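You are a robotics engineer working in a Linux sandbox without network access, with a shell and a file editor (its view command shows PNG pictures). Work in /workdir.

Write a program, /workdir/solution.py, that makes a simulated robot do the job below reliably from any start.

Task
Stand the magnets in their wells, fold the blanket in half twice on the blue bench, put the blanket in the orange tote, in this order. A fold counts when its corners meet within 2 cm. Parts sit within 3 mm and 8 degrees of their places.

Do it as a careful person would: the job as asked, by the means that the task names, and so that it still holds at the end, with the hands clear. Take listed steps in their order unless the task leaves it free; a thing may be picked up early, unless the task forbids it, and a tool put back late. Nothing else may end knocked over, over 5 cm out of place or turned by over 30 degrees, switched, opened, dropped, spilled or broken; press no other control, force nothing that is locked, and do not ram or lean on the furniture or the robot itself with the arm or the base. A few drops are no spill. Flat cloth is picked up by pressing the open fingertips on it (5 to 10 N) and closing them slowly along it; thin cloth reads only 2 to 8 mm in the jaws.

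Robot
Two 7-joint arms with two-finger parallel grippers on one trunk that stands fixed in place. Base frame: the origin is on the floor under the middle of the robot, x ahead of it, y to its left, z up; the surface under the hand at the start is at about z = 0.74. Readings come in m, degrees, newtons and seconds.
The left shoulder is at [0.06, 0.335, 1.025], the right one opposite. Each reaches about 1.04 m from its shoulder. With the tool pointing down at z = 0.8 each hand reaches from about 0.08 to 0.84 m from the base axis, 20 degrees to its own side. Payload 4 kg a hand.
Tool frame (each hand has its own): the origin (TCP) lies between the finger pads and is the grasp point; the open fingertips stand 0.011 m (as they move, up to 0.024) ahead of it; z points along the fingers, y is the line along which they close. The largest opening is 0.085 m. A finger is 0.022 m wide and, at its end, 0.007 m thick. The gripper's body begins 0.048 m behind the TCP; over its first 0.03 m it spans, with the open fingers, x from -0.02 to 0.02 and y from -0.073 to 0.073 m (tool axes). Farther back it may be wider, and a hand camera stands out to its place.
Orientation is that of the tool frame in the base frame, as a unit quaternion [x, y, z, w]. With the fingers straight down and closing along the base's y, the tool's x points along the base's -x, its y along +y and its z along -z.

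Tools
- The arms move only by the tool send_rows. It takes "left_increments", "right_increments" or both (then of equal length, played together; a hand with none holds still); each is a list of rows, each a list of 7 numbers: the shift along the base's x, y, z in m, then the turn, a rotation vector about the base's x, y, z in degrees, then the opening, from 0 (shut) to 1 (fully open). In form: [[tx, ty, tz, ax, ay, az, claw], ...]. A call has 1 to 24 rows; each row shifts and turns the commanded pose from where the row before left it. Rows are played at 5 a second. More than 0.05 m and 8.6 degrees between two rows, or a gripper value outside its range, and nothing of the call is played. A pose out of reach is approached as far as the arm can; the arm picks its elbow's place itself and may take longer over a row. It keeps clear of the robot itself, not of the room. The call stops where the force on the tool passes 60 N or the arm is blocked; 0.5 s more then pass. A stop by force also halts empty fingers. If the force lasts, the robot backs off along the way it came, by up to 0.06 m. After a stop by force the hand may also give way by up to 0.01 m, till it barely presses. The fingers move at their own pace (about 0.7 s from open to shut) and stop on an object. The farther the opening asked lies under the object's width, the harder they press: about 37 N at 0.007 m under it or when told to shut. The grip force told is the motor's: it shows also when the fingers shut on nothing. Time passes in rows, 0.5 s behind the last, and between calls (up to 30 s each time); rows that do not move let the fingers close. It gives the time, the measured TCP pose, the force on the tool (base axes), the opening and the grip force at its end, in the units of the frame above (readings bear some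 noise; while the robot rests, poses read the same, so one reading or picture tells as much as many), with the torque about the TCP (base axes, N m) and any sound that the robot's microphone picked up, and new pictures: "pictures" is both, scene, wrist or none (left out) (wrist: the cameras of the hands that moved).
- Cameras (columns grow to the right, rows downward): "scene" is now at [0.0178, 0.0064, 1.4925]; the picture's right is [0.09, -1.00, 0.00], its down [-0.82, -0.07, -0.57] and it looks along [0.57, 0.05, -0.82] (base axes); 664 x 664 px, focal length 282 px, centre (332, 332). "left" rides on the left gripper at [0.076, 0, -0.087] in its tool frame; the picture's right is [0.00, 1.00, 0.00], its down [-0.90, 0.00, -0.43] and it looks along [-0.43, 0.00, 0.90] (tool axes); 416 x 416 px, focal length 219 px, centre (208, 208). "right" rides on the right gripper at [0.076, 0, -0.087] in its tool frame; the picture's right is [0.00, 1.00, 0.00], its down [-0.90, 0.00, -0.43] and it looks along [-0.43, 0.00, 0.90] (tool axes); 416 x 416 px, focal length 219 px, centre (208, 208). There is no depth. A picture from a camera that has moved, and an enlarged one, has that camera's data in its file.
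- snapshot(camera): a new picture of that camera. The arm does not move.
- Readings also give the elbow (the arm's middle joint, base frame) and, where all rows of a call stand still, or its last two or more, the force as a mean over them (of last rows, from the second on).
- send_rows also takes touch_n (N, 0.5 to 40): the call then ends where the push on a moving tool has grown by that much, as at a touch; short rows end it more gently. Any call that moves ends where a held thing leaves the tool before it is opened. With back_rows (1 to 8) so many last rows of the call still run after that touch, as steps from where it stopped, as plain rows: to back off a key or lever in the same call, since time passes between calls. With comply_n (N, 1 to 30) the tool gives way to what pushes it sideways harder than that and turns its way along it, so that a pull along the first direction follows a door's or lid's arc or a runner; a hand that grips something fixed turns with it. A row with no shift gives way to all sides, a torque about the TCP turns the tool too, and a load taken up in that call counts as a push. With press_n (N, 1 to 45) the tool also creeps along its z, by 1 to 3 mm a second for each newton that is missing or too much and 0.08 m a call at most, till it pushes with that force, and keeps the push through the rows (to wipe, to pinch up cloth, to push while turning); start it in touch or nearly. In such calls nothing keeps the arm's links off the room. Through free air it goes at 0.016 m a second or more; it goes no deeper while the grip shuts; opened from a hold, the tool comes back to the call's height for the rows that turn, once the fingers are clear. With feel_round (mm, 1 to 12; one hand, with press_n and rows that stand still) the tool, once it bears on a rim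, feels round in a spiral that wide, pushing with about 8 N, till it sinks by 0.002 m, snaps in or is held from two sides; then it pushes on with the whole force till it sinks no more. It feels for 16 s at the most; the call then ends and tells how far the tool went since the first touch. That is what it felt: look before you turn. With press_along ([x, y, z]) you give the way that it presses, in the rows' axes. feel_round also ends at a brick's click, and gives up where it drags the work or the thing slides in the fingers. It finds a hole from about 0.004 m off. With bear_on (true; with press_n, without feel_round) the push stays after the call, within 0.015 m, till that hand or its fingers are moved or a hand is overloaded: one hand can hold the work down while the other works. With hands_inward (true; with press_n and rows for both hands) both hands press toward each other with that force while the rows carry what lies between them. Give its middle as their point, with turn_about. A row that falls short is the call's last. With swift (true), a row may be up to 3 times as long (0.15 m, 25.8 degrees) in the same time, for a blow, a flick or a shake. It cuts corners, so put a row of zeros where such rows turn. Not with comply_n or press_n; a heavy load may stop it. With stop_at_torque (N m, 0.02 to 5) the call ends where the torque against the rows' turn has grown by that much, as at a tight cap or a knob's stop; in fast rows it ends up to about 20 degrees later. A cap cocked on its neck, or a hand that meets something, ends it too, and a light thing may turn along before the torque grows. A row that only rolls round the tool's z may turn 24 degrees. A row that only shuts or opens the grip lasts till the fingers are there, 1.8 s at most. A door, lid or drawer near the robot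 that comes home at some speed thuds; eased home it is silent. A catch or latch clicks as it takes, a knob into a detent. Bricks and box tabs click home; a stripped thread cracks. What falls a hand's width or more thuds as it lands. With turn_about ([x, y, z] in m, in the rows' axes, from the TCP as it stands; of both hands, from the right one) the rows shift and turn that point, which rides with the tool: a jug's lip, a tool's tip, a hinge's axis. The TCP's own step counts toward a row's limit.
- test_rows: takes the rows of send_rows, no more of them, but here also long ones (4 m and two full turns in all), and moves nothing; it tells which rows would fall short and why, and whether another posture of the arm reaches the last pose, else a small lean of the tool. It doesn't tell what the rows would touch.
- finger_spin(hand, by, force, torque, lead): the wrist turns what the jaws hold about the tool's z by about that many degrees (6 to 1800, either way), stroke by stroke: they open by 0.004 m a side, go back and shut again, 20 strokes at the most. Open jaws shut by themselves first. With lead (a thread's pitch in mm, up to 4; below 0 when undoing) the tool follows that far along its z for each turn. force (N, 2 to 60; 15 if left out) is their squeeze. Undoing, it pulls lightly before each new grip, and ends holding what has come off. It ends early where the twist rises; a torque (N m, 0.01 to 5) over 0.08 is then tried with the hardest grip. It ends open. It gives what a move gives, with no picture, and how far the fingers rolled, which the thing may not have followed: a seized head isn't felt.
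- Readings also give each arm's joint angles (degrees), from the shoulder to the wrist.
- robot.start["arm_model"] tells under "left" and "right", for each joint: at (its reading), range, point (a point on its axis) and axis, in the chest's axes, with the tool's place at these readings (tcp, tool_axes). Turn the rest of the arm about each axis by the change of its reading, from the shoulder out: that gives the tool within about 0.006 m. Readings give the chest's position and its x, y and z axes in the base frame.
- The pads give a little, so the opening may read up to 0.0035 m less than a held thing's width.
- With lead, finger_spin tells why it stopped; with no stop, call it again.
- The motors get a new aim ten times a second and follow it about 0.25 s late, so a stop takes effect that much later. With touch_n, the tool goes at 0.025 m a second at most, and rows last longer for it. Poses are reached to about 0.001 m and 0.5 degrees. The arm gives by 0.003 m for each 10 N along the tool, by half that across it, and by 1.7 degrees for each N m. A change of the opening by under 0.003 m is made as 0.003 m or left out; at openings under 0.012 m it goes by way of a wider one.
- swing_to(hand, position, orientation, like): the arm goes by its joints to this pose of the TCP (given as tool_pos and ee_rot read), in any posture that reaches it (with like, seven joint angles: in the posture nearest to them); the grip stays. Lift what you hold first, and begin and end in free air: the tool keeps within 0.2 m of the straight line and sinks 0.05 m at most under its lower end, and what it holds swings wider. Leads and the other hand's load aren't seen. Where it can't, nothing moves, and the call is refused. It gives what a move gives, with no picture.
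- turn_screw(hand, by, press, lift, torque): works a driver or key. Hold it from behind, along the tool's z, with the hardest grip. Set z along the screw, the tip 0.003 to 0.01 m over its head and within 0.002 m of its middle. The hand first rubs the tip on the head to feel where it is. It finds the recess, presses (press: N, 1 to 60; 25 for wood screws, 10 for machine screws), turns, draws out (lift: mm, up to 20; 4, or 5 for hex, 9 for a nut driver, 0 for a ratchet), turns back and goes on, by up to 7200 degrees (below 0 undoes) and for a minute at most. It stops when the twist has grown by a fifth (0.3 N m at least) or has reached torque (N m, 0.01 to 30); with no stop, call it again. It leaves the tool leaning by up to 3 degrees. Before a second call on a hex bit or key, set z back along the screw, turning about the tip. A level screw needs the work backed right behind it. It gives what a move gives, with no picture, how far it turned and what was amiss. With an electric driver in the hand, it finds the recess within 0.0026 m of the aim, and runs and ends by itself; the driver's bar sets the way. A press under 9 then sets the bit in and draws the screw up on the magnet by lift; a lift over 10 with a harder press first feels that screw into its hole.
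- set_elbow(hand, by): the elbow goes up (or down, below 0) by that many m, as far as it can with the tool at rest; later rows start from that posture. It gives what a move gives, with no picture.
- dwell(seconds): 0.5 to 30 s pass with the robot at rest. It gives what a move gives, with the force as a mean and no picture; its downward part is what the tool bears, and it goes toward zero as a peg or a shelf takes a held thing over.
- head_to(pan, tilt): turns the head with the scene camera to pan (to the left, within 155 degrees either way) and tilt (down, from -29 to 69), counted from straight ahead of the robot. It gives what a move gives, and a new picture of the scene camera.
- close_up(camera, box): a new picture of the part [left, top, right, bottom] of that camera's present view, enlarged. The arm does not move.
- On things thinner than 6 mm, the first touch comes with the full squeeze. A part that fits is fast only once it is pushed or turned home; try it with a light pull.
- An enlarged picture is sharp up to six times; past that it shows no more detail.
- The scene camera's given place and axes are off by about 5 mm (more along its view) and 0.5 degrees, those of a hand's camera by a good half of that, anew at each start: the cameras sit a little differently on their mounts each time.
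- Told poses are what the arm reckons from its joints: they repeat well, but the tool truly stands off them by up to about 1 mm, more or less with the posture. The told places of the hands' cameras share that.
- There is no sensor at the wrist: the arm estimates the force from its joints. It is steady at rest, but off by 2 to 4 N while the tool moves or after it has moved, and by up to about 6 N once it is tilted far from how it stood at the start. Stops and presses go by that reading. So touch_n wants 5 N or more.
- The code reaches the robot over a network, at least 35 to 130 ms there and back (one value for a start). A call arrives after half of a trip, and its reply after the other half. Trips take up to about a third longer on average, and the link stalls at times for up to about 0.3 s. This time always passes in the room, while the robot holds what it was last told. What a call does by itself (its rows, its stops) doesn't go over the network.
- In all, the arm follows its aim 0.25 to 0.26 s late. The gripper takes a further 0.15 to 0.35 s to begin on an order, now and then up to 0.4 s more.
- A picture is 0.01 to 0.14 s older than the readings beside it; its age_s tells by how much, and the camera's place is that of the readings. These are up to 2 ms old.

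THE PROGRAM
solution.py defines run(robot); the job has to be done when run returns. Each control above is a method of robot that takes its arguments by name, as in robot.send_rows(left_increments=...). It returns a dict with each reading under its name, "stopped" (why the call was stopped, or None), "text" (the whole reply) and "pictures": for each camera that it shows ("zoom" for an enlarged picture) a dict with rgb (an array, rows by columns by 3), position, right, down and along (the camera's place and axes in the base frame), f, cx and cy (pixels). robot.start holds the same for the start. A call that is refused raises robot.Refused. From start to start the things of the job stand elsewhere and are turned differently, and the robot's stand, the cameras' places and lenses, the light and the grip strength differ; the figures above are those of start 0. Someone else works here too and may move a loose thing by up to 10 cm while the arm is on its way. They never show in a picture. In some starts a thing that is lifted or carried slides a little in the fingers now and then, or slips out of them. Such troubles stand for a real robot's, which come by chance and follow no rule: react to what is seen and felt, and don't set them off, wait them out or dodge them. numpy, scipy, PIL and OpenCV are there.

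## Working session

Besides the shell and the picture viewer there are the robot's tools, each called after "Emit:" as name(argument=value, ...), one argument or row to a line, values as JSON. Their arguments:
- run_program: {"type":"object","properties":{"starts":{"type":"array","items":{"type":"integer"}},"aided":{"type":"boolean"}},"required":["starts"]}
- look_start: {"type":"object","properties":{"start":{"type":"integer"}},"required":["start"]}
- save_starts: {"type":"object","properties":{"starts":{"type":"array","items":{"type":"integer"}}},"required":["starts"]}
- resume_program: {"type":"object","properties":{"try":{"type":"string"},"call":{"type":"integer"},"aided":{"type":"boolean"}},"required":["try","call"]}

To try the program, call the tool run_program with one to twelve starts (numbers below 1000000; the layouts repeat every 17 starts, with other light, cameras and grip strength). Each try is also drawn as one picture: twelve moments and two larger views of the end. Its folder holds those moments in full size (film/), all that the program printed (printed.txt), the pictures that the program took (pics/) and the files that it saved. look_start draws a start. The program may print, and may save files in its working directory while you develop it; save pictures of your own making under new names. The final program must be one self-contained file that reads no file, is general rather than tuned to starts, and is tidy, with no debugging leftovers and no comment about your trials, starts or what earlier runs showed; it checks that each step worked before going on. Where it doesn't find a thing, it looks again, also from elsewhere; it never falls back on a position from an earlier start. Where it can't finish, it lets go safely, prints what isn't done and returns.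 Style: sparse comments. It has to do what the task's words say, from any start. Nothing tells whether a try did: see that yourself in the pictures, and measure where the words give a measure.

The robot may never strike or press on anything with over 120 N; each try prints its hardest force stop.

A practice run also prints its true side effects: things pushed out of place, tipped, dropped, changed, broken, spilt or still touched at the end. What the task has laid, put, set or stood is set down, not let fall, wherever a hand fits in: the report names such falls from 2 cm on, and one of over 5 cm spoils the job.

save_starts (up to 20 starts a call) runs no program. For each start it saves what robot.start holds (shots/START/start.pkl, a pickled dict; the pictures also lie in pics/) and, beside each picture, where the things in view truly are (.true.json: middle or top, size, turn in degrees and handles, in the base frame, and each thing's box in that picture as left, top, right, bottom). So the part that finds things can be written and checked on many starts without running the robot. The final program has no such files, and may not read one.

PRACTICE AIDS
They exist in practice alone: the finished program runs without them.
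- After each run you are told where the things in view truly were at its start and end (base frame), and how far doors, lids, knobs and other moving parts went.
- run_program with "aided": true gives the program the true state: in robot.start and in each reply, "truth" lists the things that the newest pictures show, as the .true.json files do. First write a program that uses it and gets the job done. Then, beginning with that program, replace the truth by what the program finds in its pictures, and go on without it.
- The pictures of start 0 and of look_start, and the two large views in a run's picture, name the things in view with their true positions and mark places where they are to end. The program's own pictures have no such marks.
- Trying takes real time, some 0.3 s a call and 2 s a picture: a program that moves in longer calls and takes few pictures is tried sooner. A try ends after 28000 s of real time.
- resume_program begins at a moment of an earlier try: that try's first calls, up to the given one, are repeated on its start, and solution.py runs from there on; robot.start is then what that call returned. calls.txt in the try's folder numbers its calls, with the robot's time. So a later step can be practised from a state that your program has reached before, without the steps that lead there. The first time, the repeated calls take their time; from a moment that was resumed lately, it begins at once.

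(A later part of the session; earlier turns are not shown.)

```bash
cd /workdir && cat dev/main.py dev/core.py
```

```text
# ---------------------------------------------------------------- the job

def clear_off(arms):
    """Opens both hands and takes them away from the work."""
    for hand in HANDS:
        with contextlib.suppress(Setback):
            arms.rise(hand, z=TOP + 0.1)
    with contextlib.suppress(Setback):
        arms.reach({})


def run(robot):
    arms = Arms(robot)
    undone = 'the magnets, the folds and the blanket in the tote'
    try:
        for hand in HANDS:
            arms.swing(hand, arms.rest_pose(hand))
        for hand in HANDS:
            arms.look(hand)
        magnets = Magnets(arms, sight_tote(arms))
        magnets.stand()
        print('STAGE magnets', arms.now['time'])
        undone = 'the folds and the blanket in the tote'
        Blanket(arms, survey_bench(arms, magnets.tote), magnets.bed()).fold_and_store()
        undone = 'the magnets'
        magnets.check()
    except Setback as setback:
        print(f'Not done: {undone}; {setback}.')
    clear_off(arms)
"""Stand the magnets in their wells, fold the blanket twice, and lay it in the tote."""
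import collections
import contextlib
import itertools
import math

import cv2
import numpy as np
from scipy import ndimage, optimize
from scipy.spatial.transform import Rotation

HANDS = ('left', 'right')
SIDE = {'left': 1, 'right': -1}
OTHER = {'left': 'right', 'right': 'left'}
UP = np.array([0.0, 0.0, 1.0])

SHOULDER = {h: np.array([0.06, 0.335 * SIDE[h], 1.025]) for h in HANDS}
UPPER_ARM, FOREARM, WRIST_TO_TIP = 0.421, 0.314, 0.333
TIP = 0.024
STROKE = 0.085
TOP = 0.74
BENCH_TINT = np.array([0.75, 0.91, 1.0])


class Setback(Exception):
    """A step did not work out."""


# ---------------------------------------------------------------- geometry
# A pose is [x, y, z, heading, tilt, bank]: the place of the shut fingertips, the way the hand's
# camera faces, and how far the fingers point from straight down to that way and to its right.

def norm(v):
    return np.linalg.norm(v, axis=-1)


def unit(v):
    return v / norm(v)[..., None]


def way(degrees):
    a = np.radians(degrees)
    return np.stack([np.cos(a), np.sin(a), np.zeros_like(a)], -1)


def heading(v):
    return np.degrees(np.arctan2(v[..., 1], v[..., 0]))


def wrap(degrees):
    return (degrees + 180) % 360 - 180


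def at(p, z):
    q = np.array(p, float)
    q[..., 2] = z
    return q


class Frame:
    """A place and a way on the bench top; several at once if they are arrays."""

    def __init__(self, origin, az):
        self.origin, self.az = origin, np.asarray(az, float)
        self.ahead, self.left = way(az), way(az + 90)

    def __call__(self, ahead, left=0.0, up=0.0):
        return self.origin + ahead * self.ahead + left * self.left + up * UP

    def __getitem__(self, index):
        return Frame(self.origin[index], self.az[index])

    def shifted(self, ahead, up=0.0):
        return Frame(self(ahead, 0, up), self.az)

    def turned(self, by):
        return Frame(self.origin, self.az + by)

    def box(self, length, width):
        return np.array([self(a * length / 2, s * width / 2) for a in (-1, -0.5, 0, 0.5, 1) for s in (-1, -0.5, 0, 0.5, 1)])

    def local(self, points):
        d = points[..., :3] - self.origin
        return d @ self.ahead, d @ self.left


def grid(centre, radius, cell):
    ticks = np.arange(-radius, radius, cell)
    return centre + np.stack([*np.meshgrid(ticks, ticks, indexing='ij'), np.zeros((len(ticks),) * 2)], -1)


def pose(p, az, tilt, bank=0):
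    p = np.asarray(p, float)
    return np.stack(np.broadcast_arrays(p[..., 0], p[..., 1], p[..., 2], az, tilt, bank), -1)


def moved(q, by):
    return q + np.concatenate([by, np.zeros_like(by)], -1)


def axes(q):
    t, b = np.radians(q[..., 4:5]), np.radians(q[..., 5:6])
    f, down = way(q[..., 3]), way(q[..., 3] - 90) * np.sin(b) - UP * np.cos(b)
    x, z = f * np.cos(t) - down * np.sin(t), f * np.sin(t) + down * np.cos(t)
    return x, np.cross(z, x), z


def rolled(q, degrees):
    """The pose turned about the line of its fingers."""
    x, y, z = axes(q)
    y = y * math.cos(math.radians(degrees)) + x * math.sin(math.radians(degrees))
    return posed(q[..., :3], np.cross(y, z), y, z)


def posed(p, x, y, z):
    az = wrap(heading(y) + 90)
    tilt = np.arctan2((z * way(az)).sum(-1), (x * way(az)).sum(-1))
    return pose(p, az, np.degrees(tilt), np.degrees(np.arcsin(y[..., 2])))


def rotation(q):
    return Rotation.from_matrix(np.stack(axes(q), -1))


def outward(hand, p):
    return heading(p[..., :3] - SHOULDER[hand])


def joints(hand, q):
    """Wrist and raised elbow for a pose."""
    wrist = q[..., :3] - WRIST_TO_TIP * axes(q)[2]
    span = norm(wrist - SHOULDER[hand])[..., None]
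    along = (wrist - SHOULDER[hand]) / span
    foot = np.clip((UPPER_ARM ** 2 - FOREARM ** 2 + span ** 2) / (2 * span), 0, UPPER_ARM)
    lift = unit(UP - along[..., 2:] * along)
    return wrist, SHOULDER[hand] + foot * along + np.sqrt(UPPER_ARM ** 2 - foot ** 2) * lift


def posture(hand, q):
    """Rough joint angles for a pose, with the elbow up."""
    wrist, elbow = joints(hand, q)
    az = outward(hand, wrist)
    upper, fore, tool = (math.degrees(math.atan2(v @ way(az), v[2])) % 360
                         for v in (elbow - SHOULDER[hand], wrist - elbow, axes(q)[2]))
    roll = SIDE[hand] * (az - heading(axes(q)[1]) - 90)
    return [float(wrap(a)) for a in (-SIDE[hand] * az, upper, 0, fore - upper, 0, max(wrap(tool - fore), 10), roll)]


def strain(hand, q):
    """0 where the arm is at ease, 1 near the end of a joint's range."""
    wrist, elbow = joints(hand, q)
    span = norm(wrist - SHOULDER[hand])
    bend = np.degrees(np.arccos(np.clip((unit(wrist - elbow) * axes(q)[2]).sum(-1), -1, 1)))
    turn = np.abs(wrap(q[..., 3] - outward(hand, wrist)))
    lead = ((elbow - SHOULDER[hand]) * way(outward(hand, wrist))).sum(-1)
    parts = [(span - 0.63) / 0.09, (span - 0.7) / 0.01, (0.36 - span) / 0.09, (0.3 - span) / 0.02,
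             (bend - 85) / 40, (bend - 108) / 5, (turn - 100) / 50, (0.06 - lead) / 0.08]
    return sum(np.maximum(p, 0) ** 2 for p in parts)


def straightness(hand, q):
    """Grows as the wrist nears its straight posture, where it may flip over."""
    wrist, elbow = joints(hand, q)
    out = way(outward(hand, wrist))
    fore, tool = (np.degrees(np.arctan2((v * out).sum(-1), -v[..., 2])) for v in (wrist - elbow, axes(q)[2]))
    return (np.maximum(20 - (fore - tool), 0) / 50) ** 2


def choices(hand, p, az=None, tilt=25, tilts=(0, 40), swing=0, roll=0):
    """Poses at each point p round the wished heading and tilt, and their costs."""
    p = np.asarray(p, float)
    az = outward(hand, p) if az is None else np.broadcast_to(az, p.shape[:-1])
    grid = np.meshgrid(np.arange(-swing, swing + 1, 15), np.arange(tilts[0], tilts[1] + 1, 10 if roll else 5),
                       np.arange(-roll, roll + 1, 15))
    turns, leans, rolls = (a.ravel() for a in grid)
    q = pose(p[..., None, :], az[..., None] + turns, leans, rolls)
    return q, strain(hand, q) + straightness(hand, q) + (turns / 150) ** 2 + ((leans - tilt) / 80) ** 2 + (rolls / 45) ** 2


def pick(poses, index):
    return np.take_along_axis(poses, index[..., None, None], -2)[..., 0, :]


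def easiest(hand, p, *wishes, **freedom):
    """The least strained of the choices, and its cost."""
    q, cost = choices(hand, p, *wishes, **freedom)
    return pick(q, cost.argmin(-1)), cost.min(-1)


def resting(hand, focus):
    """A pose out of the way of work at a point."""
    p = SHOULDER[hand] + 0.5 * way(outward(hand, focus) + SIDE[hand] * 40)
    return pose(at(p, 1.06), outward(hand, p), 25)


def screened(across, down):
    """How far bearings from a hand's camera lie outside its picture, and how far behind its open fingers."""
    outside = np.maximum(np.maximum(abs(across), -down) - 0.87, down - 0.56)
    return np.maximum(outside, 0), np.clip(np.minimum(down - 0.1, abs(across) - 0.28), 0, 0.1)


def sightings(hand, points):
    """Poses from which the hand's camera shows some points closely and steeply, and their costs."""
    centre = points.mean(0)
    ups, backs, turns, leans = (a.ravel() for a in np.meshgrid(
        np.arange(0.15, 0.47, 0.035), np.arange(-0.04, 0.29, 0.04), np.arange(-45, 46, 15), np.arange(0, 61, 6)))
    az = outward(hand, centre) + turns
    q = pose(centre + ups[:, None] * UP - backs[:, None] * way(az), az, leans)
    x, y, z = axes(q)
    rays = points[:, None] - (q[:, :3] + 0.076 * x - 0.111 * z)
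    depth, across, down = ((rays * axis).sum(-1) for axis in (0.9 * z - 0.43 * x, y, -0.9 * x - 0.43 * z))
    outside, shaded = screened(across / np.maximum(depth, 0.01), down / np.maximum(depth, 0.01))
    blur = (rays ** 2).sum(-1) / -rays[..., 2]
    return q, (strain(hand, q) + straightness(hand, q) + (turns / 120) ** 2
               + 30 * outside.max(0) + 8 * shaded.max(0) + 20 * shaded.mean(0) + 3 * blur.max(0))


def in_reach(hand, q):
    """The pose, drawn back toward the shoulder if it is too far out."""
    wrist = joints(hand, q)[0]
    return moved(q, -max(norm(wrist - SHOULDER[hand]) - 0.7, 0) * way(outward(hand, wrist)))


HAND_BALLS = np.array([  # tool x, tool y, distance behind the tips, radius
    [0, 0, 0.02, 0.022], [0, 0.04, 0.075, 0.03], [0, -0.04, 0.075, 0.03], [0, 0, 0.13, 0.045],
    [0.076, 0, 0.125, 0.03], [0.06, 0, 0.175, 0.045], [0, 0, 0.2, 0.045], [0, 0, 0.27, 0.045], [0, 0, 0.333, 0.055]])
RADII = np.r_[HAND_BALLS[:, 3], np.full(7, 0.055)]


def balls(hand, q):
    x, y, z = (a[..., None, :] for a in axes(q))
    wrist, elbow = (a[..., None, :] for a in joints(hand, q))
    s = np.array([0.25, 0.5, 0.75, 1.0])[:, None]
    b = HAND_BALLS
    return np.concatenate([q[..., None, :3] + b[:, :1] * x + b[:, 1:2] * y - b[:, 2:3] * z,
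                           wrist + s * (elbow - wrist), elbow + s[:3] * (SHOULDER[hand] - elbow)], -2)


def clearance(poses):
    """Free space between the two arms."""
    a, b = (balls(h, poses[h]) for h in HANDS)
    squares = (a * a).sum(-1)[..., :, None] + (b * b).sum(-1)[..., None, :] - 2 * a @ b.swapaxes(-1, -2)
    return (np.sqrt(abs(squares)) - (RADII[:, None] + RADII)).min((-1, -2))


# ---------------------------------------------------------------- pictures

Patch = collections.namedtuple('Patch', 'middle radius roundness points')


def rings(mask):
    """The outlines of a mask's patches as (column, row), largest first."""
    found = cv2.findContours(mask.astype(np.uint8), cv2.RETR_EXTERNAL, cv2.CHAIN_APPROX_NONE)[0]
    return [ring[:, 0] for ring in sorted(found, key=cv2.contourArea, reverse=True)]


def filled(ring, like):
    return cv2.fillPoly(np.zeros(like.shape, np.uint8), [ring], 1) > 0


class View:
    def __init__(self, picture, gain=1.0, shift=(0, 0, 0), camera=None):
        self.rgb, self.camera = np.asarray(picture['rgb']), camera
        self.axes = np.array([picture['right'], picture['down'], picture['along']], float)
        self.place = np.asarray(picture['position'], float) + shift @ self.axes
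        self.f = picture['f']
        self.centre = np.array([picture['cx'], picture['cy']]) - 0.5
        soft = cv2.GaussianBlur(self.rgb.astype(np.float32), (0, 0), 0.8) * gain + 2
        self.r, self.g, self.b = np.moveaxis(soft, -1, 0)

    def pixel(self, points):
        d = (points - self.place) @ self.axes.T
        return self.centre + self.f * d[..., :2] / np.maximum(d[..., 2:], 1e-3)

    def shows(self, points, border=6):
        px = self.pixel(points)
        return ((px > border) & (px < self.rgb.shape[0] - border)).all(-1)

    def unscreened(self, points):
        """Whether a hand's camera sees points past the fingers."""
        across, down = np.moveaxis((self.pixel(points) - self.centre) / self.f, -1, 0)
        return sum(screened(across, down)) < 0.03

    def ray(self, pixels):
        d = (np.asarray(pixels, float) - self.centre) / self.f
        return d @ self.axes[:2] + self.axes[2]

    def ground(self, pixels, z=TOP):
        ray = self.ray(pixels)
        return self.place + ray * (z - self.place[2]) / np.minimum(ray[..., 2:], -0.05)

    def sample(self, image, points, outside=0.0):
        px = self.pixel(points)
        return ndimage.map_coordinates(image.astype(np.float32), [px[..., 1], px[..., 0]], order=1, cval=outside)

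    def yellow(self):
        return (self.b < 0.8 * self.g) & (self.g > 0.73 * self.r) & (self.g < 0.99 * self.r) & (self.r > 35)

    def cloth(self):
        return (self.r > 1.13 * self.b) & (self.g > 0.73 * self.r)

    def orange(self):
        return (self.g < 0.7 * self.r) & (self.b < 0.9 * self.g) & (self.r > 60)

    def pale_blue(self):
        tinted = (self.r < 0.84 * self.b) & (self.g > 0.83 * self.b) & (self.g < 0.99 * self.b) & (self.g > 65)
        return tinted & (self.g > 0.68 * np.median(self.g[tinted])) if tinted.any() else tinted

    def deep_blue(self):
        glare = np.clip((self.b - 170) / 60, 0, 1)
        return (self.r < (0.6 + 0.2 * glare) * self.b) & (self.g < (0.78 + 0.07 * glare) * self.b) & (self.b > 45)

    def patches(self, mask, z):
        """The patches of a mask, laid onto a level."""
        labels, _ = ndimage.label(mask)
        for pixels in ndimage.value_indices(labels, ignore_value=0).values():
            points = self.ground(np.stack(pixels[::-1], -1), z)
            areas = ((points - self.place) @ self.axes[2]) ** 3 / (self.f ** 2 * (self.place[2] - z))
            middle = np.average(points, 0, areas)
            radius = math.sqrt(abs(areas.sum()) / math.pi)
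            yield Patch(middle, radius, radius / max(norm(points - middle).max(), radius), points)

    def white_balance(self):
        """Gains that give the bench, the bluest wide surface, its true tint."""
        lit = np.stack([self.r, self.g, self.b], -1)[(self.g > 60) & (self.b < 250)]
        tint = lit[:, 0] / lit[:, 2]
        gain = BENCH_TINT / np.median(lit[tint < 1.08 * np.percentile(tint, 4)], 0)
        return gain / gain[1]

    def mount_error(self, tcp, turn, gap):
        """How far the camera sits off its told place, from the open fingers' outline; None if that is not clear."""
        pads = tcp + turn.apply([[x, s * gap / 2, z] for s in (-1, 1)
                                 for x, z in ((0.011, 0.011), (-0.011, 0.011), (-0.011, -0.02))])
        px = self.pixel(pads).reshape(2, 3, 2)
        rows = np.arange(int(px[0, 0, 1]) + 14, int(px[0, 1, 1]) + 26)
        edges = []
        for (column, _), s in zip(px[:, 1], (-1, 1)):
            columns = int(column) + s * np.arange(-14, 28)
            strip = self.rgb[rows[:, None], columns].sum(-1).astype(float)
            level = (strip[:, :4].mean(1) + np.percentile(strip, 15, axis=1)) / 2
            first = np.maximum((strip < level[:, None]).argmax(1), 1)
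            light, dark = (strip[np.arange(len(rows)), first + k] for k in (-1, 0))
            edges.append(columns[first] - s * (level - dark) / np.maximum(light - dark, 1))

        def misfit(shift):
            outline = self.pixel(pads - shift @ self.axes).reshape(2, 3, 2)
            return np.concatenate([np.interp(rows, p[:, 1], p[:, 0]) - e for p, e in zip(outline, edges)])

        fit = optimize.least_squares(misfit, np.zeros(3), x_scale=0.001, loss='cauchy', f_scale=0.5)
        return fit.x if np.percentile(abs(fit.fun), 90) < 0.8 else None


# ---------------------------------------------------------------- motion

class Arms:
    def __init__(self, robot):
        self.robot = robot
        self.now = robot.start
        self.claw = {h: 1.0 for h in HANDS}
        self.gain, self.shift = {}, {}
        scene = View(robot.start['pictures']['scene'])
        self.focus = scene.ground(scene.centre)

    def call(self, name, **arguments):
        try:
            reply = getattr(self.robot, name)(**arguments)
        except self.robot.Refused as refusal:
            raise Setback(f'{name} was refused: {refusal}') from refusal
        if 'left_tool_pos' in reply:
            self.now = reply
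        return reply

    def look(self, camera, reply=None):
        """A camera's view, from a reply if it holds one; the camera is calibrated as soon as a view allows it."""
        if not reply or camera not in reply['pictures']:
            reply = self.call('snapshot', camera=camera)
        picture = reply['pictures'][camera]
        if camera not in self.gain:
            self.gain[camera] = View(picture).white_balance()
        if camera in HANDS and camera not in self.shift and reply is self.now and self.gap(camera) > STROKE - 0.0005:
            shift = View(picture).mount_error(self.now[camera + '_tool_pos'], self.turned(camera), self.gap(camera))
            print('shift', camera, shift, self.gain[camera])
            if shift is not None:
                self.shift[camera] = shift
        return View(picture, self.gain[camera], self.shift.get(camera, (0, 0, 0)), camera)

    def enlarge(self, view, points):
        """The part of the camera's present view that shows some points."""
        px, size = view.pixel(points), len(view.rgb)
        half = np.clip(np.ptp(px, axis=0).max() / 2, size / 12, size / 4)
        middle = np.clip((px.min(0) + px.max(0)) / 2, half, size - half)
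        reply = self.call('close_up', camera=view.camera, box=[int(a) for a in (*(middle - half), *(middle + half))])
        return View(reply['pictures']['zoom'], self.gain[view.camera], self.shift.get(view.camera, (0, 0, 0)))

    def gap(self, hand):
        return self.now[hand + '_finger_gap']

    def holds(self, hand):
        return self.claw[hand] == 0 and self.gap(hand) > 0.001

    def turned(self, hand):
        return Rotation.from_quat(self.now[hand + '_ee_rot'])

    def tip(self, hand):
        return np.array(self.now[hand + '_tool_pos']) + self.turned(hand).apply([0, 0, TIP])

    def pose(self, hand):
        return posed(self.tip(hand), *self.turned(hand).as_matrix().T)

    def play(self, rows, pictures='none', **options):
        count = len(next(iter(rows.values())))
        for i in range(0, count, 24):
            part = {h + '_increments': np.asarray(r[i:i + 24], float).tolist() for h, r in rows.items()}
            reply = self.call('send_rows', pictures=pictures if i + 24 >= count else 'none', **part, **options)
            if reply['stopped']:
                break
        return reply

    def route(self, ways, step=0.045, ease=False):
        """Poses of both hands, row by row, along the given waypoints."""
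        knots = {}
        for h, points in ways.items():
            k = np.array([self.pose(h), *points])
            out = outward(h, k)
            k[:, 3] = out + wrap(k[:, 3] - out)
            knots[h] = k
        legs = [np.diff(k, axis=0) for k in knots.values()]
        length = np.max([np.maximum(norm(d[:, :3]) / step, norm(d[:, 3:]) / 7.5) for d in legs], 0)
        marks = np.r_[0, np.cumsum(length + 1e-6)]
        pace = np.ones(math.ceil(marks[-1]))
        if ease and len(pace) > 1:
            pace = np.r_[0.25, 0.6, pace[1:], 0.6, 0.25]
        times = np.r_[0, np.cumsum(pace)] / pace.sum() * marks[-1]
        return {h: np.stack([np.interp(times, marks, k[:, i]) for i in range(6)], 1) for h, k in knots.items()}

    def room(self, track):
        """Free space between the arms at each row of a route."""
        return clearance({h: track.get(h, self.pose(h)) for h in HANDS})

    def glide(self, ways, step=0.045, rest=0, ease=True, pictures='none', openings=None, close=False, **options):
        """Moves the hands together through their waypoints, and checks that they got there.

        Their openings change to the given ones on the way; `close` is for hands that work side by side.
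        """
        track = self.route(ways, step, ease)
        room = self.room(track)
        if close:
            print('room', room.min())
        if room[1:].min() < min(-0.06 * close, room[0] - 0.003):
            raise Setback('the arms would meet')
        rows = {}
        for h, q in track.items():
            turn = Rotation.concatenate([self.turned(h), rotation(q[1:])])
            place = q[:, :3] - turn.apply([0, 0, TIP])
            steps = np.c_[np.diff(place, axis=0), (turn[1:] * turn[:-1].inv()).as_rotvec(degrees=True)]
            steps[:, 3:] /= np.maximum(norm(steps[:, 3:]) / 8.5, 1)[:, None]
            before, self.claw[h] = self.claw[h], (openings or {}).get(h, self.claw[h] * STROKE) / STROKE
            rows[h] = np.r_[np.c_[steps, np.linspace(before, self.claw[h], len(q))[1:]], np.tile([0] * 6 + [self.claw[h]], (rest, 1))]
        reply = self.play(rows, pictures, **options)
        if not options and any(norm(self.tip(h) - q[-1, :3]) > 0.02 for h, q in track.items()):
            raise Setback('a hand did not get to its place')
        return reply

    def go(self, hand, *points, **options):
        return self.glide({hand: points}, **options)

    def view_from(self, hand, *points, rest=0):
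        return self.look(hand, self.go(hand, *points, rest=rest, pictures='wrist'))

    def swing(self, hand, q):
        """Goes by the joints, to a posture with the elbow up and the wrist mid-range; partly by rows if there is no such way."""
        turn = rotation(q)
        for _ in range(3):
            with contextlib.suppress(Setback):
                self.call('swing_to', hand=hand, position=(q[:3] - turn.apply([0, 0, TIP])).tolist(),
                          orientation=turn.as_quat().tolist(), like=posture(hand, q))
                break
            track = self.route({hand: [q]})[hand]
            self.go(hand, track[len(track) // 2])
        if norm(self.tip(hand) - q[:3]) > 0.02:
            self.go(hand, q)

    def at_ease(self, hand):
        angles = self.now[hand + '_joint angles']
        sag = norm(self.now[hand + '_elbow'] - joints(hand, self.pose(hand))[1])
        return sag < 0.12 and angles[5] > 0 and max(abs(angles[2]), abs(angles[4])) < 80

    def grip(self, hands, opening):
        for h in hands:
            self.claw[h] = min(opening / STROKE, 1.0)
        self.play({h: [[0] * 6 + [self.claw[h]]] for h in hands})

    def rest_pose(self, hand):
        return resting(hand, self.focus)

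    def rise(self, *hands, z=0.88):
        low = {h: [in_reach(h, at(self.pose(h), z))] for h in hands if self.tip(h)[2] < z - 0.01}
        if low:
            self.glide(low, close=True)

    def withdraw(self, hand):
        """One hand opens and goes to its rest."""
        if self.claw[hand] < 1:
            self.grip([hand], STROKE)
        self.rise(hand, z=0.92)
        if not self.at_ease(hand):
            self.swing(hand, self.rest_pose(hand))
        elif norm(self.tip(hand) - self.rest_pose(hand)[:3]) > 0.01:
            self.go(hand, self.rest_pose(hand))

    def tight(self, goals):
        """Whether the arms would come close on their direct ways."""
        room = self.room(self.route({h: [goals[h]] for h in HANDS}))
        return room.min() < min(0.04, room[0] - 0.005, room[-1] - 0.005)

    def first(self, goals):
        """The hand that should lead if the two go to their goals one after the other."""
        return max(HANDS, key=lambda h: self.room(self.route(
            {h: [goals[h]] * 2, OTHER[h]: [self.pose(OTHER[h]), goals[OTHER[h]]]})).clip(max=0.05).min())

    def reach(self, goals, pictures='none'):
        """Takes the open hands to their poses or else their rests; by way of these if they are in each other's way."""
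        for h in HANDS:
            self.claw[h] = 1.0
        rests = {h: self.rest_pose(h) for h in HANDS}
        goals = rests | goals
        cramped = [h for h in HANDS if not self.at_ease(h)]
        if cramped or self.tight(goals):
            self.rise(*HANDS)
            leader = self.first(rests)
            for h in (leader, OTHER[leader]):
                (self.swing if h in cramped else self.go)(h, rests[h])
        if self.tight(goals):
            leader = self.first(goals)
            self.go(leader, goals[leader])
        moving = [h for h in HANDS if norm(self.tip(h) - goals[h][:3]) > 0.005 or self.gap(h) < STROKE - 0.003
                  or (self.turned(h).inv() * rotation(goals[h])).magnitude() > 0.03]
        return self.glide({h: [goals[h]] for h in moving or HANDS}, pictures=pictures)

    def view_at(self, hand, q):
        return self.look(hand, self.reach({hand: q}, 'wrist'))

    def overlook(self, points):
        """A view of some points from above, by the hand that gets it more easily."""
        options = []
        for h in HANDS:
            q, cost = sightings(h, points)
            q, cost = q[cost.argsort()[:200]], np.sort(cost)[:200]
            cost += 5 * (clearance({h: q, OTHER[h]: self.rest_pose(OTHER[h])}) < 0.06)
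            options.append((cost.min(), h, q[cost.argmin()]))
        self.rise(*HANDS, z=TOP + 0.08)
        return self.view_at(*min(options)[1:])


def nearer(point):
    """The hand that gets to a point more easily."""
    return min(HANDS, key=lambda h: easiest(h, point, tilts=(0, 40 + 100 * (point[2] - TOP)))[1]
               + 0.2 * norm(point - SHOULDER[h]))
```

```bash
cd /workdir && sed -n 205,470p dev/cloth.py
```

```text
    """The half that the second fold turns over; the frame stands at its side edge's far end and faces along that.

    The holder lifts the far end, where the plies are joined, so that the scooper gets a finger under both.
    """

    def __init__(self, f, scooper, length=LONG / 2):
        self.f, self.length = f, length
        self.scooper, self.holder, self.sense = scooper, OTHER[scooper], -SIDE[scooper]
        self.inward = self.sense * f.left

    def __call__(self, ahead, inward, up=0.0):
        return self.f(ahead, self.sense * inward, up)

    def pose(self, ahead, inward, up, tilt, bank):
        return pose(self(ahead, inward, up), self.f.az, tilt, self.sense * bank)

    def grip(self, hand, ahead, inward):
        """The pose for gathering a ridge along the side edge, and its cost."""
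        q, cost = easiest(hand, self(ahead, inward), self.f.az, 0, (-25, 35))
        return on_edge(q, 0.007), cost + (q[..., 4] / 30) ** 2

    def scoop(self, ahead, inward, up, tilt, roll, opening):
        """The scooper's pose with the tip of its lower finger at a place."""
        q = rolled(self.pose(ahead, inward, up, tilt, -50), roll * self.sense)
        _, y, z = axes(q)
        return moved(q, shortfall(opening) * z - self.sense * opening / 2 * y)

    def options(self, inwards, ups, slack, lean=40, banks=45):
        """The holder's and the scooper's choices with the side edge at some distance inward."""
        return {self.holder: choices(self.holder, self(-0.008 - slack, inwards[0], ups[0]), self.f.az, 0, (-30, 40), roll=banks),
                self.scooper: choices(self.scooper, self(OVERHANG - self.length, inwards[1], ups[1]), self.f.az, 10,
                                      (0, lean), roll=banks)}

    def carrying(self, drag):
        """The way that lifts the side edge, drags the whole piece outward, and takes the edge half across."""
        for inward, up in ((0.045 - drag / 6, 0.06), (0.08 - drag / 2, 0.1), (0.095 - drag, 0.12)):
            yield self.options((inward + 0.03, inward), (up, up), 0.01)
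        for inward, ups in ((0.155, (0.1, 0.1)), (0.185, (0.1, 0.1)), (0.215, (0.095, 0.1))):
            yield self.options((inward - drag, inward - drag), ups, 0.012)

    def landing(self):
        """The way on which the side edge comes down, a sheet's width inward, slanting so that it does not slide."""
        yield self.options((SHORT - 0.125, SHORT - 0.069 - DEPTH), (0.08, 0.085), 0.012)
        yield self.options((SHORT - 0.09, SHORT - 0.032 - DEPTH), (0.047, 0.05), 0.008, 20, 30)
        for back, up in ((0.006, 0.022), (0.004, 0.012)):
            yield self.options((SHORT - 0.068, SHORT - back - DEPTH), (0.024, up), 0.002, 10, 15)

    def shifted(self, drag):
        return Flap(Frame(self(0, -drag), self.f.az), self.scooper, self.length)


class Layout:
    """Chooses places and hand poses that both arms reach with ease."""

    def __init__(self, bench):
        self.bench = bench
        self.tails = {h: self.plan_tail(h) for h in HANDS}
        self.flaps = self.plan_flaps()
        self.picker, self.rough = self.plan_long_lay()
        self.scooper = HANDS[int((bench.tote.origin - bench.middle) @ bench.front.left < 0)]

    def frames(self, footprint, turns, count=400):
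        """Frames in which the points (ahead, left, margin) lie on free bench."""
        spots = self.bench.spots
        every = Frame(np.repeat(spots, len(turns), 0), np.tile(turns, len(spots)))
        lack = np.max([margin - self.bench.room(every(a, s)) for a, s, margin in footprint], 0)
        fitting = np.flatnonzero(lack <= max(np.sort(lack)[10], 0))
        near = norm(every.origin[fitting, :2]) < norm(every.origin[fitting, :2]).min() + 0.2
        return every[np.random.default_rng(0).permutation(fitting[near])[:count]]

    def plan_tail(self, holder):
        """Where one hand trails the lowest end over the bench for the other."""
        taker = OTHER[holder]
        turns = self.bench.front.az + SIDE[holder] * np.arange(30, 151, 15)
        f = self.frames([(-0.12, 0, 0.09), (0.1, 0, 0.11), (0.3, 0, 0.08)], turns)
        track = [dangling(holder, p) for p in trail_tail(f)]
        cost = sum(c + self.hazard({holder: q, taker: resting(taker, self.bench.middle)}) for q, c in track)
        for a in (0, 0.17):
            q, c = choices(taker, f(a), f.az, 10, (-20, 40))
            cost += (c + self.hazard({taker: q, holder: track[-1][0][:, None]})).min(-1)
        return f[cost.argmin()]

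    def plan_flaps(self):
        """Where at the bench's edge the blanket is drawn up when it hangs from its diagonal."""
        edge = self.bench.edge(0.23)
        cramped = sum(np.maximum(0.06 - self.bench.read(self.bench.clutter, edge(0.29, s * 0.27)), 0) for s in (-1, 1))
        return edge[(self.effort(self.abreast(haul_flaps(edge), DIAGONAL - 0.07)) + 60 * cramped).argmin()]

    def sheets(self, length, width):
        """Frames that face away from the robot, with room for the flat blanket."""
        turns = self.bench.front.az + np.arange(-120, 121, 7.5)
        turns = turns[abs(wrap(turns - heading(self.bench.middle) / 2)) < 70]
        return self.frames([(a * length / 2, s * width / 2, 0.02) for s in (1, 0, -1) for a in (1.1, 0.3, -0.3, -1)], turns, 250)

    def plan_long_lay(self):
        """The hand that takes a flap, and where to lay the blanket so that the short edge on its side is within reach."""
        f = self.sheets(SHORT, LONG)
        laying = self.effort(self.abreast(trail(f, -1, SHORT, 0.04), LONG - 0.06, 60))
        plans = []
        for h in HANDS:
            side = Frame(f(0, SIDE[h] * (LONG / 2 - HEM)), f.az)
            cost = laying + 2 * np.minimum(*(self.astride(side.turned(turn), SHORT)[1] for turn in (90, -90)))
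            plans.append((cost.min(), h, f[cost.argmin()]))
        print('rough', [(round(float(c), 1), h, float(f.az)) for c, h, f in plans])
        return min(plans, key=lambda plan: plan[0])[1:]

    def lays(self, length, width, taken):
        """The ways to draw the blanket out by an edge: forth or back, the stations, where it comes to lie, and a cost."""
        front, f = self.bench.edge(width / 2 + 0.02), self.sheets(length, width)
        ways = [(sign, trail(f, sign, length, taken), f, 2) for sign in (1, -1)]
        ways.append((1, haul(front, length - taken, LET_GO), front.shifted(0.03 + length / 2), 0))
        for sign, stations, f, bias in ways:
            folding = np.min([self.astride(f.turned(turn), SHORT)[1] for turn in ((0,) if length > width else (90, -90))], 0)
            yield sign, stations, f, bias + 2 * folding + self.bench.crowding(f.box(length, width))

    def plan_short_lay(self, span):
        """The stations and the place for the blanket when it hangs from a short edge."""
        plans = []
        for _, stations, f, cost in self.lays(LONG, SHORT, 0.04):
            cost = cost + self.effort(self.abreast(stations, span, 60))
            best = cost.argmin()
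            plans.append((cost[best], [g[best] for g in stations], f[best]))
        print('short', [round(float(plan[0]), 1) for plan in plans])
        return min(plans, key=lambda plan: plan[0])[1:]

    def plan_spread(self, ends, length, width):
        """For drawing the blanket out by a hem: the cost, the grips, the stations, and where it comes to lie."""
        hem, span = line(*ends).shifted(HEM), norm(ends[0] - ends[1])
        plans = []
        starts = [(hem.turned(90 + 90 * sign), sign) for sign in (1, -1)]
        starts = [(start, sign, *self.astride(start, span)) for start, sign in starts]
        for sign, stations, f, cost in self.lays(length, width, HEM + RIDGE):
            for start, leading, grips, pinching in starts:
                if pinching <= max(min(s[-1] for s in starts), 10):
                    total = cost + 2 * pinching + 6 * (leading != sign) + self.effort(self.track(start, grips, stations))
                    best = total.argmin()
                    plans.append((total[best], grips, [g[best] for g in stations], f[best].box(length + 0.06, width + 0.06)))
        print('spreading', [round(float(plan[0]), 1) for plan in plans])
        return min(plans, key=lambda plan: plan[0])

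    def hazard(self, poses):
        """A cost for hands that come near each other or the things on the bench."""
        low = sum(np.maximum(0.01 - self.bench.headroom(balls(h, poses[h])[..., 1:8, :], RADII[1:8]), 0) for h in HANDS)
        gap = clearance(poses)
        return (np.maximum(0.06 - gap, 0) / 0.04) ** 2 + (np.maximum(0.015 - gap, 0) / 0.004) ** 2 + (low / 0.01) ** 2

    def pair(self, options):
        """The best of both hands' choices taken together, and its cost."""
        (a, left), (b, right) = (options[h] for h in HANDS)
        cost = left[..., :, None] + right[..., None, :] + self.hazard({'left': a[..., :, None, :], 'right': b[..., None, :, :]})
        cost = cost.reshape(left.shape[:-1] + (-1,))
        i, j = np.divmod(cost.argmin(-1), right.shape[-1])
        return {'left': pick(a, i), 'right': pick(b, j)}, cost.min(-1)

    def effort(self, track):
        """A quick estimate of a track's cost."""
        return sum(sum(c.min(-1) for _, c in options.values())
                   + np.minimum(self.hazard({h: pick(q, c.argmin(-1)) for h, (q, c) in options.items()}), 1)
                   for options in track)

    def astride(self, f, width):
        """The best poses for pinching the two ends of a crease, and their cost."""
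        turns, leans = np.repeat([-90, 90], 7), np.tile(np.arange(-20, 41, 10), 2)
        q = {h: pose(f(0, SIDE[h] * (width / 2 - INSET))[..., None, :], f.az[..., None] + turns, leans) for h in HANDS}
        return self.pair({h: (q[h], strain(h, q[h]) + ((leans - 5) / 60) ** 2) for h in HANDS})

    def abreast(self, stations, width, turn=30):
        """Both hands' choices at each station, side by side and turned toward each other."""
        for g in stations:
            up = g.origin[..., 2].max() - TOP
            yield {h: choices(h, g(0, SIDE[h] * width / 2), g.az - SIDE[h] * turn, 100 * up - 15, (-40, 55 + 90 * up), 45)
                   for h in HANDS}

    def track(self, start, grips, stations):
        """Both hands' choices on the way that lifts a pinched line and takes it through the stations."""
        width = norm(grips['left'][:3] - grips['right'][:3])
        first = stations[0]
        lift = [Frame(at(start.origin + s * (first.origin - start.origin), TOP + r * (first.origin[..., 2] - TOP + 0.02)),
                      start.az + s * wrap(first.az - start.az)) for s, r in ((0.05, 0.5), (0.2, 1), (0.6, 1))]
        for g in lift + stations:
            up = g.origin[..., 2].max() - TOP
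            options = {h: choices(h, g(0, SIDE[h] * width / 2), q[3] + g.az - start.az, q[4], (-20, 40 + 100 * up),
                                  roll=45 if up < 0.035 else 60) for h, q in grips.items()}
            yield {h: (q, cost + ((q[..., 4] - grips[h][4]) / 50) ** 2) for h, (q, cost) in options.items()}

    def plan_drag(self, flap):
        """How far to drag the piece toward the tote before the flap is turned over, and the cost."""
        drags = np.arange(0, 0.31, 0.025)
        costs = [drag + sum(c.min(-1) for options in (*list(flap.carrying(drag))[2::3], *flap.shifted(drag).landing())
                            for _, c in options.values())
                 + (np.maximum(0.06 - self.bench.room(flap(-LONG / 4, SHORT / 2 - drag)), 0) / 0.02) ** 2 for drag in drags]
        return drags[np.argmin(costs, 0)], np.min(costs, 0)

    def plan_half(self, start):
        """The stations that draw the first fold up over the bench's edge, and where the piece comes to lie."""
        edge, plans = self.bench.edge(SHORT / 2 + 0.02), []
        for margin in np.arange(0.03, 0.2, 0.03):
            stations, f = haul(edge, LONG / 2 - RIDGE + margin - 0.03), edge.shifted(margin + LONG / 4)
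            flap = Flap(Frame(f(LONG / 4, SIDE[self.scooper] * SHORT / 2), f.az), self.scooper)
            parts = (self.effort(self.track(start, self.astride(start, SHORT)[0], stations)), norm(edge.origin - start.origin), 3 * margin,
                     self.bench.crowding(f.box(LONG / 2, SHORT)), 2 * flap.grip(flap.holder, -0.009, 0.035)[1], self.plan_drag(flap)[1],
                     (np.maximum(0.15 - self.bench.tote.outside(flap(-0.17, 0)), 0) / 0.01) ** 2,
                     sum(2 * strain(self.scooper, flap.scoop(a, 0, 0.015, 10, 10, 0.04)) for a in (-0.1, -0.22)))
            cost = sum(parts)
            best = cost.argmin()
            plans.append((cost[best], [g[best] for g in stations], f[best], [round(float(np.broadcast_to(p, cost.shape)[best]), 1) for p in parts]))
        print('half', min(plans, key=lambda plan: plan[0])[3])
        return min(plans, key=lambda plan: plan[0])[1:3]


# ---------------------------------------------------------------- the blanket: handling

class Blanket:
    def __init__(self, arms, bench, bed):
        self.arms, self.bench, self.layout = arms, bench, Layout(bench)
        self.bed = bed
        self.drawn, self.free_corner = np.zeros(3), None
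        self.expect(bench.heap)

    def place(self):
        """The middle of the tote's large compartment."""
        return self.bench.tote.shifted(self.bed, FLOOR)

    def expect(self, centre, size=0.4):
        """Notes where to look for the blanket next."""
        self.whereabouts = Frame(at(centre, TOP), self.bench.front.az).box(size, size)

    def check_hold(self, *hands):
        if not all(self.arms.holds(h) for h in hands or HANDS):
            raise Setback('the blanket slipped out')

    def stroke(self, hands, first, last, drift, force):
        """Presses the fingertips on the cloth and changes their opening; the hands go by drift meanwhile."""
        arms, count = self.arms, round(abs(first - last) / 0.006)
        widths = np.linspace(first, last, count + 1)
        shifts = drift / count - 0.6 * np.diff(shortfall(widths))[:, None] * UP
        press = dict(press_n=force, press_along=[0, 0, -1])
        for _ in range(3):
            arms.play({h: [[0] * 6 + [first / STROKE]] * 4 for h in hands}, **press)
            if all(arms.now[h + '_ft_force'][2] > force - 3 for h in hands):
                break
        arms.play({h: np.c_[shifts, np.zeros((count, 3)), widths[1:] / STROKE] for h in hands}, **press)
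        arms.claw.update(dict.fromkeys(hands, last / STROKE))
        print('pinch', [(arms.gap(h), arms.now[h + '_ft_force'][2]) for h in hands])

    def gather(self, poses, wide, narrow=0.012, drift=np.zeros(3)):
        """Sets the open fingertips on the cloth and draws them together along it."""
        self.arms.claw.update(dict.fromkeys(poses, wide / STROKE))
        self.arms.glide({h: [moved(q, (up + 0.00018 * abs(q[4])) * UP) for up in (0.04, 0.006 - shortfall(wide))]
                         for h, q in poses.items()})
        self.stroke(poses, wide, narrow, drift, 8)

    def lift(self, *hands):
        """Shuts the fingers and, if they pinch enough, lifts that off the bench; tells whether it came along."""
        arms = self.arms
        arms.claw.update(dict.fromkeys(hands, 0))
        self.drawn = np.zeros(3)
        for rows in ([[0, 0, 0.002, 0, 0, 0, 0]] + [[0] * 7] * 4, [[0, 0, 0.012, 0, 0, 0, 0]] * 2):
            arms.play({h: rows for h in hands})
            print('lifted', [(self.arms.gap(h), self.arms.now[h + '_grasp_force']) for h in hands])
            if any(arms.gap(h) < TWO_PLIES + 0.0007 * (arms.now[h + '_grasp_force'] < 10) for h in hands):
                return False
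        return True

    def pinch(self, hand, q, opening):
        self.gather({hand: q}, opening)
```

```bash
cd /workdir && sed -n 470,690p dev/cloth.py
```

```text
        self.gather({hand: q}, opening)
        return self.lift(hand)

    def beside(self, hand, q, cost):
        """The best of a hand's choices, with the other hand where it is."""
        cost = cost + self.layout.hazard({hand: q, OTHER[hand]: self.arms.pose(OTHER[hand])})
        return q.reshape(-1, 6)[cost.argmin()]

    def carry(self, station, width, turn=30):
        """Lifts both hands a little and brings them side by side."""
        goals = self.layout.pair(next(self.layout.abreast([station], width, turn)))[0]
        self.arms.glide({h: [in_reach(h, moved(self.arms.pose(h), 0.08 * UP)), goals[h]] for h in HANDS})
        self.check_hold()

    def follow(self, track):
        """Lets the hanging piece come to rest, and lays it down through the last three stations, skipping any out of reach."""
        arms, track = self.arms, [self.layout.pair(options)[0] for options in track]
        for part, step, rest in ((track[:-3], 0.04, 3), (track[-3:], 0.028, 0)):
            while part:
                with contextlib.suppress(Setback):
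                    arms.glide({h: [p[h] for p in part] for h in HANDS}, step=step, rest=rest)
                print('follow', [self.arms.gap(h) for h in HANDS])
                self.check_hold()
                part = part[1 + np.argmin([sum(norm(arms.tip(h) - p[h][:3]) for h in HANDS) for p in part]):]
        if any(arms.tip(h)[2] > track[-1][h][2] + 0.03 for h in HANDS):
            raise Setback('could not lay the blanket down')

    def sweep_off(self, hands, ahead, opening=0.026, rise=0.0):
        """Opens the fingers and brushes the gathered cloth down ahead of them."""
        arms = self.arms
        arms.grip(hands, opening)
        steps = ((0.006 + rise) * UP + ahead / 3, (0.008 + rise) * UP + ahead, 0.08 * UP + ahead)
        with contextlib.suppress(Setback):
            arms.glide({h: [in_reach(h, moved(arms.pose(h), d)) for d in steps] for h in hands}, step=0.02, close=True,
                       openings=dict.fromkeys(hands, max(opening, 0.026)))

    def span(self):
        return norm(self.arms.tip('left') - self.arms.tip('right'))

    def stretch(self, most):
        """Draws the hands apart until the cloth is taut; gives the span."""
        arms = self.arms
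        along = unit(arms.tip('left') - arms.tip('right'))
        for _ in range(3):
            more = max(most - self.span(), 0.004) / 2 * along
            reply = arms.glide({h: [moved(arms.pose(h), SIDE[h] * more)] for h in HANDS}, step=0.01, ease=False, touch_n=7)
            if not reply['stopped'] or np.subtract(reply['right_ft_force'], reply['left_ft_force']) @ along > 4:
                break
        print('stretch', self.span())
        self.check_hold()
        return self.span()

    def let_go(self):
        self.arms.grip(HANDS, 0.078)
        self.arms.rise(*HANDS, z=TOP + 0.1)

    def put_down(self):
        """Sets whatever is held aloft down on the free bench, and opens the hands."""
        arms, f = self.arms, self.layout.flaps.shifted(0.25)
        holders = [h for h in HANDS if arms.holds(h)]
        if any(arms.tip(h)[2] > TOP + 0.1 for h in holders):
            self.expect(f.origin, 0.5)
            with contextlib.suppress(Setback):
                if len(holders) == 2:
                    for up in (0.4, 0.06):
                        self.carry(f.shifted(0, up), min(self.span(), 0.3))
                else:
                    hand, = holders
                    arms.withdraw(OTHER[hand])
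                    arms.go(hand, *(dangling(hand, at(p, TOP + up))[0]
                                    for p, up in ((arms.tip(hand), 0.55), (f.origin, 0.55), (f.origin, 0.06))))
        self.let_go()

    # From the heap to the flat sheet

    def take_any(self, outline, extra):
        """Pinches the heap at its most pointed end, or a folded piece at its free corners."""
        rim = outline.rim[::8]
        lobes = [outline.lobe(p) for p in rim]
        spots = rim + (0.03 + 1.5 * extra) * np.array([inward for _, inward in lobes])
        hand = nearer(outline.centre)
        q, cost = easiest(hand, spots, swing=30)
        cost += 3 * np.array([share for share, _ in lobes]) - 2 * norm(rim - outline.centre)
        cost += (self.bench.read(self.bench.space, q) < 0.04) + 3 * (abs(self.bench.tote.outside(q)) < 0.05)
        if self.free_corner is not None:
            cost += 10 * apart(rim, self.free_corner)
            self.free_corner = None
        self.arms.reach({hand: in_reach(hand, moved(q[cost.argmin()], 0.12 * UP))})
        if not self.pinch(hand, q[cost.argmin()], JAWS + extra):
            raise Setback('could not pick up the blanket')
        return hand

    def peek(self, hand, f, length, width):
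        """The outline in a part of the bench, as the free hand sees it."""
        self.arms.claw[hand] = 1.0
        self.arms.rise(hand, z=TOP + 0.1)
        view = self.arms.view_from(hand, self.beside(hand, *sightings(hand, f.box(length, width))))
        return Outline(view, self.bench, f.origin, 0.3)

    def end_grip(self, hand, point, az, swing):
        """A pose with the low edges of the fingertips astride a point, facing along a line either way."""
        return on_edge(self.beside(hand, *choices(hand, np.tile(point, (2, 1)), az + np.array([0, 180]), 10, (-20, 40), swing)))

    def take_tail(self, holder):
        """Lets the blanket hang, trails its lowest end over the bench, and pinches that with the other hand."""
        arms, taker, f = self.arms, OTHER[holder], self.layout.tails[holder]
        back, extra, trailed = 0, 0, False
        for _ in range(4):
            if not trailed:
                arms.withdraw(taker)
                top, *rest = (dangling(holder, p)[0] for p in trail_tail(f, back))
                arms.go(holder, in_reach(holder, dangling(holder, at(arms.tip(holder), top[2]))[0]), top, rest=3)
                self.expect(f(0.1), 0.5)
                self.check_hold(holder)
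                arms.go(holder, *rest, step=0.035)
            self.check_hold(holder)
            try:
                outline = self.peek(taker, f.shifted(0.08), 0.36, 0.22)
            except Setback:
                back, trailed = min(back + 0.15, 0.24), False
                continue
            tip, edges = outline.corner(-f.ahead)
            inward = unit(sum(edges)) if edges else outline.lobe(tip)[1]
            q = min((self.end_grip(taker, tip + (0.031 + extra) * inward, heading(inward), swing) for swing in (30, 75)),
                    key=lambda q: strain(taker, q) > 2)
            print('tail', f.local(tip), heading(inward) - f.az, bool(edges), strain(taker, q), q[3:])
            trailed = strain(taker, q) < 2
            if not trailed:
                back = np.clip(back + f.local(tip)[0] - 0.08, 0, 0.24)
            elif self.pinch(taker, q, 0.044 + extra):
                return
            else:
                extra += 0.008
        raise Setback('could not pinch the trailing end')

    def holds_diagonal(self):
        self.carry(self.layout.flaps.shifted(0.22, 0.22), min(self.span(), 0.42))
        return self.stretch(DIAGONAL) > DIAGONAL - 0.105

    def take_flap(self):
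        """Lays the two free corners on the bench and changes one hand over to one; tells whether that worked."""
        arms, f, picker = self.arms, self.layout.flaps, self.layout.picker
        self.follow(self.layout.abreast(haul_flaps(f), self.span() - 0.02))
        self.expect(f(0.2), 0.5)
        arms.grip([picker], STROKE)
        kept = at(arms.tip(OTHER[picker]), TOP)
        for extra in (0, 0.004, 0.008):
            outline = self.peek(picker, Frame(f(0.12, SIDE[picker] * 0.04), f.az), 0.26, 0.36)
            corners = [outline.corner(way(f.az + 180 - SIDE[picker] * turn)) for turn in (30, 15, 45, 0, -25)]
            print('flap', [(np.round(f.local(tip), 3), bool(edges), round(apart(tip, kept), 3)) for tip, edges in corners])
            corners = [(tip, edges) for tip, edges in corners if edges and f.local(tip)[0] < 0.2]
            if not corners:
                break
            tip, edges = max(corners, key=lambda corner: apart(corner[0], kept))
            across, along = sorted(edges, key=lambda edge: edge @ (kept - tip))
            q = self.end_grip(picker, tip + (HEM + extra) * across + (INSET + extra) * along, heading(along), 15)
            if strain(picker, q) < 3 and self.pinch(picker, q, 0.044 + extra):
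                return True
        return False

    def shed_flap(self):
        """Lifts the new corner steeply over the old one, so that the other flap slides off the edge between them."""
        high = self.layout.picker
        low = OTHER[high]
        foot, length = self.arms.tip(low), self.span() + 0.02
        out = unit(at(self.arms.tip(high) - foot, 0))
        goals, cost = self.layout.pair({low: choices(low, foot, heading(out), 35, (0, 50), 90),
                                        high: choices(high, foot + length * (0.35 * out + 0.94 * UP), None, 40, (0, 70), 45)})
        print('shed', cost, goals)
        with contextlib.suppress(Setback):
            self.arms.glide({low: [self.arms.pose(low), goals[low]], high: [moved(self.arms.pose(high), 0.06 * UP), goals[high]]}, rest=2)
        print('follow', [self.arms.gap(h) for h in HANDS])

    def holds_edge(self):
        self.shed_flap()
        self.carry(self.layout.rough.shifted(0, 0.4), min(self.span(), SHORT - 0.11), 60)
        return SHORT - 0.115 < self.stretch(LONG - 0.025) < LONG - 0.032

    def lay_down(self, stations, whereabouts):
        """Lets go of the edge that was drawn through some stations."""
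        self.drawn = unit(at(stations[-1].origin - stations[0].origin, 0))
        self.whereabouts = whereabouts
        self.let_go()

    def lay_by_edge(self):
        span, f = self.span() - 0.012, self.layout.rough
        if span > SHORT - 0.03:
            middle = Frame(f(0, SIDE[self.layout.picker] * (LONG - 0.1 - span) / 2), f.az)
            stations, size = trail(middle, -1, SHORT, 0.04), (SHORT, LONG)
        else:
            (stations, f), size = self.layout.plan_short_lay(span), (LONG, SHORT)
        self.follow(self.layout.abreast(stations, span, 60))
        self.lay_down(stations, f.box(*np.add(size, 0.06)))

    def lay_roughly(self, holder):
        """Goes hand over hand by the lowest end to two opposite corners, then to an edge, and lays the blanket down."""
        for _ in range(10):
            try:
                self.take_tail(holder)
                holder = OTHER[holder]
                if self.holds_diagonal():
                    holder = self.layout.picker
                    if self.take_flap() and self.holds_edge():
                        return self.lay_by_edge()
            except Setback as setback:
                print('SETBACK', setback, self.arms.now['time'])
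                if not any(map(self.arms.holds, HANDS)):
                    raise
            holder = holder if self.arms.holds(holder) else OTHER[holder]
        raise Setback('could not get hold of an edge')

    def spread(self, grips, stations, whereabouts, extra):
        """Takes the blanket by an edge and draws it out flat; if one hand loses it aloft, goes on from the other."""
        arms = self.arms
        arms.reach({h: moved(q, 0.07 * UP) for h, q in grips.items()})
        inward = unit(at(self.whereabouts.mean(0) - (grips['left'] + grips['right'])[:3] / 2, 0))
        self.gather({h: moved(q, extra * inward) for h, q in grips.items()}, 0.044 + extra)
        try:
            self.take_along(stations)
        except Setback:
            holders = [h for h in HANDS if arms.holds(h) and arms.tip(h)[2] > TOP + 0.1]
```

Emit:
resume_program(
  try="068_start53",
  call=63,
  aided=true,
)

```text
start 53: the program ran to its end; ended at 322 s after 56 calls; force stops 0; side effects: none; picture: runs/091_start53/film.png
truly, at the start (base frame, m): magnet middle [0.494, -0.23, 0.757], turned -92.0 degrees; magnet middle [0.55, -0.253, 0.757], turned 2.0 degrees; magnet middle [0.622, -0.236, 0.757], turned -80.0 degrees; magnet middle [0.886, -0.148, 0.757], turned -121.0 degrees; magnet middle [0.778, -0.253, 0.757], turned -119.0 degrees; blanket middle [0.64, 0.321, 0.765], its own corners [[0.501, 0.353, 0.741], [0.606, 0.287, 0.741], [0.72, 0.382, 0.741], [0.679, 0.27, 0.756]], 19% lying open; blue bench top [0.725, 0.434, 0.74], turned 90.0 degrees; orange tote top [0.648, -0.065, 0.744], turned -90.0 degrees; small wire spool middle [0.55, -0.428, 0.769], turned -90.0 degrees; tote middle [0.62, -0.065, 0.756], turned -90.0 degrees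; spool washer middle [0.66, -0.385, 0.745], turned -90.0 degrees; brake disc middle [0.66, -0.46, 0.745], turned -90.0 degrees
truly, at the end (base frame, m): magnet middle [0.494, -0.23, 0.757], turned -92.0 degrees; magnet middle [0.55, -0.253, 0.757], turned 2.0 degrees; magnet middle [0.622, -0.236, 0.757], turned -80.0 degrees; magnet middle [0.886, -0.148, 0.757], turned -121.0 degrees; magnet middle [0.778, -0.253, 0.757], turned -119.0 degrees; blanket middle [0.657, -0.057, 0.749], its own corners [[0.538, 0.034, 0.745], [0.546, 0.01, 0.751], [0.551, 0.034, 0.754], [0.534, 0.017, 0.746]], 26% lying open; blue bench top [0.725, 0.434, 0.74], turned 90.0 degrees; orange tote top [0.648, -0.065, 0.744], turned -90.0 degrees; fire grate middle [0.48, 0.7, 0.752], turned 0.0 degrees; small wire spool middle [0.55, -0.428, 0.769], turned -90.0 degrees; spool washer middle [0.66, -0.385, 0.745], turned -90.0 degrees; flue top middle [0.6, 0.697, 0.75], turned -90.0 degrees; brake disc middle [0.66, -0.46, 0.745], turned -90.0 degrees; tote middle [0.62, -0.065, 0.756], turned -90.0 degrees; firebrick liner middle [0.74, 0.674, 0.803], turned -90.0 degrees; firebrick liner middle [0.74, 0.726, 0.803], turned -90.0 degrees
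```

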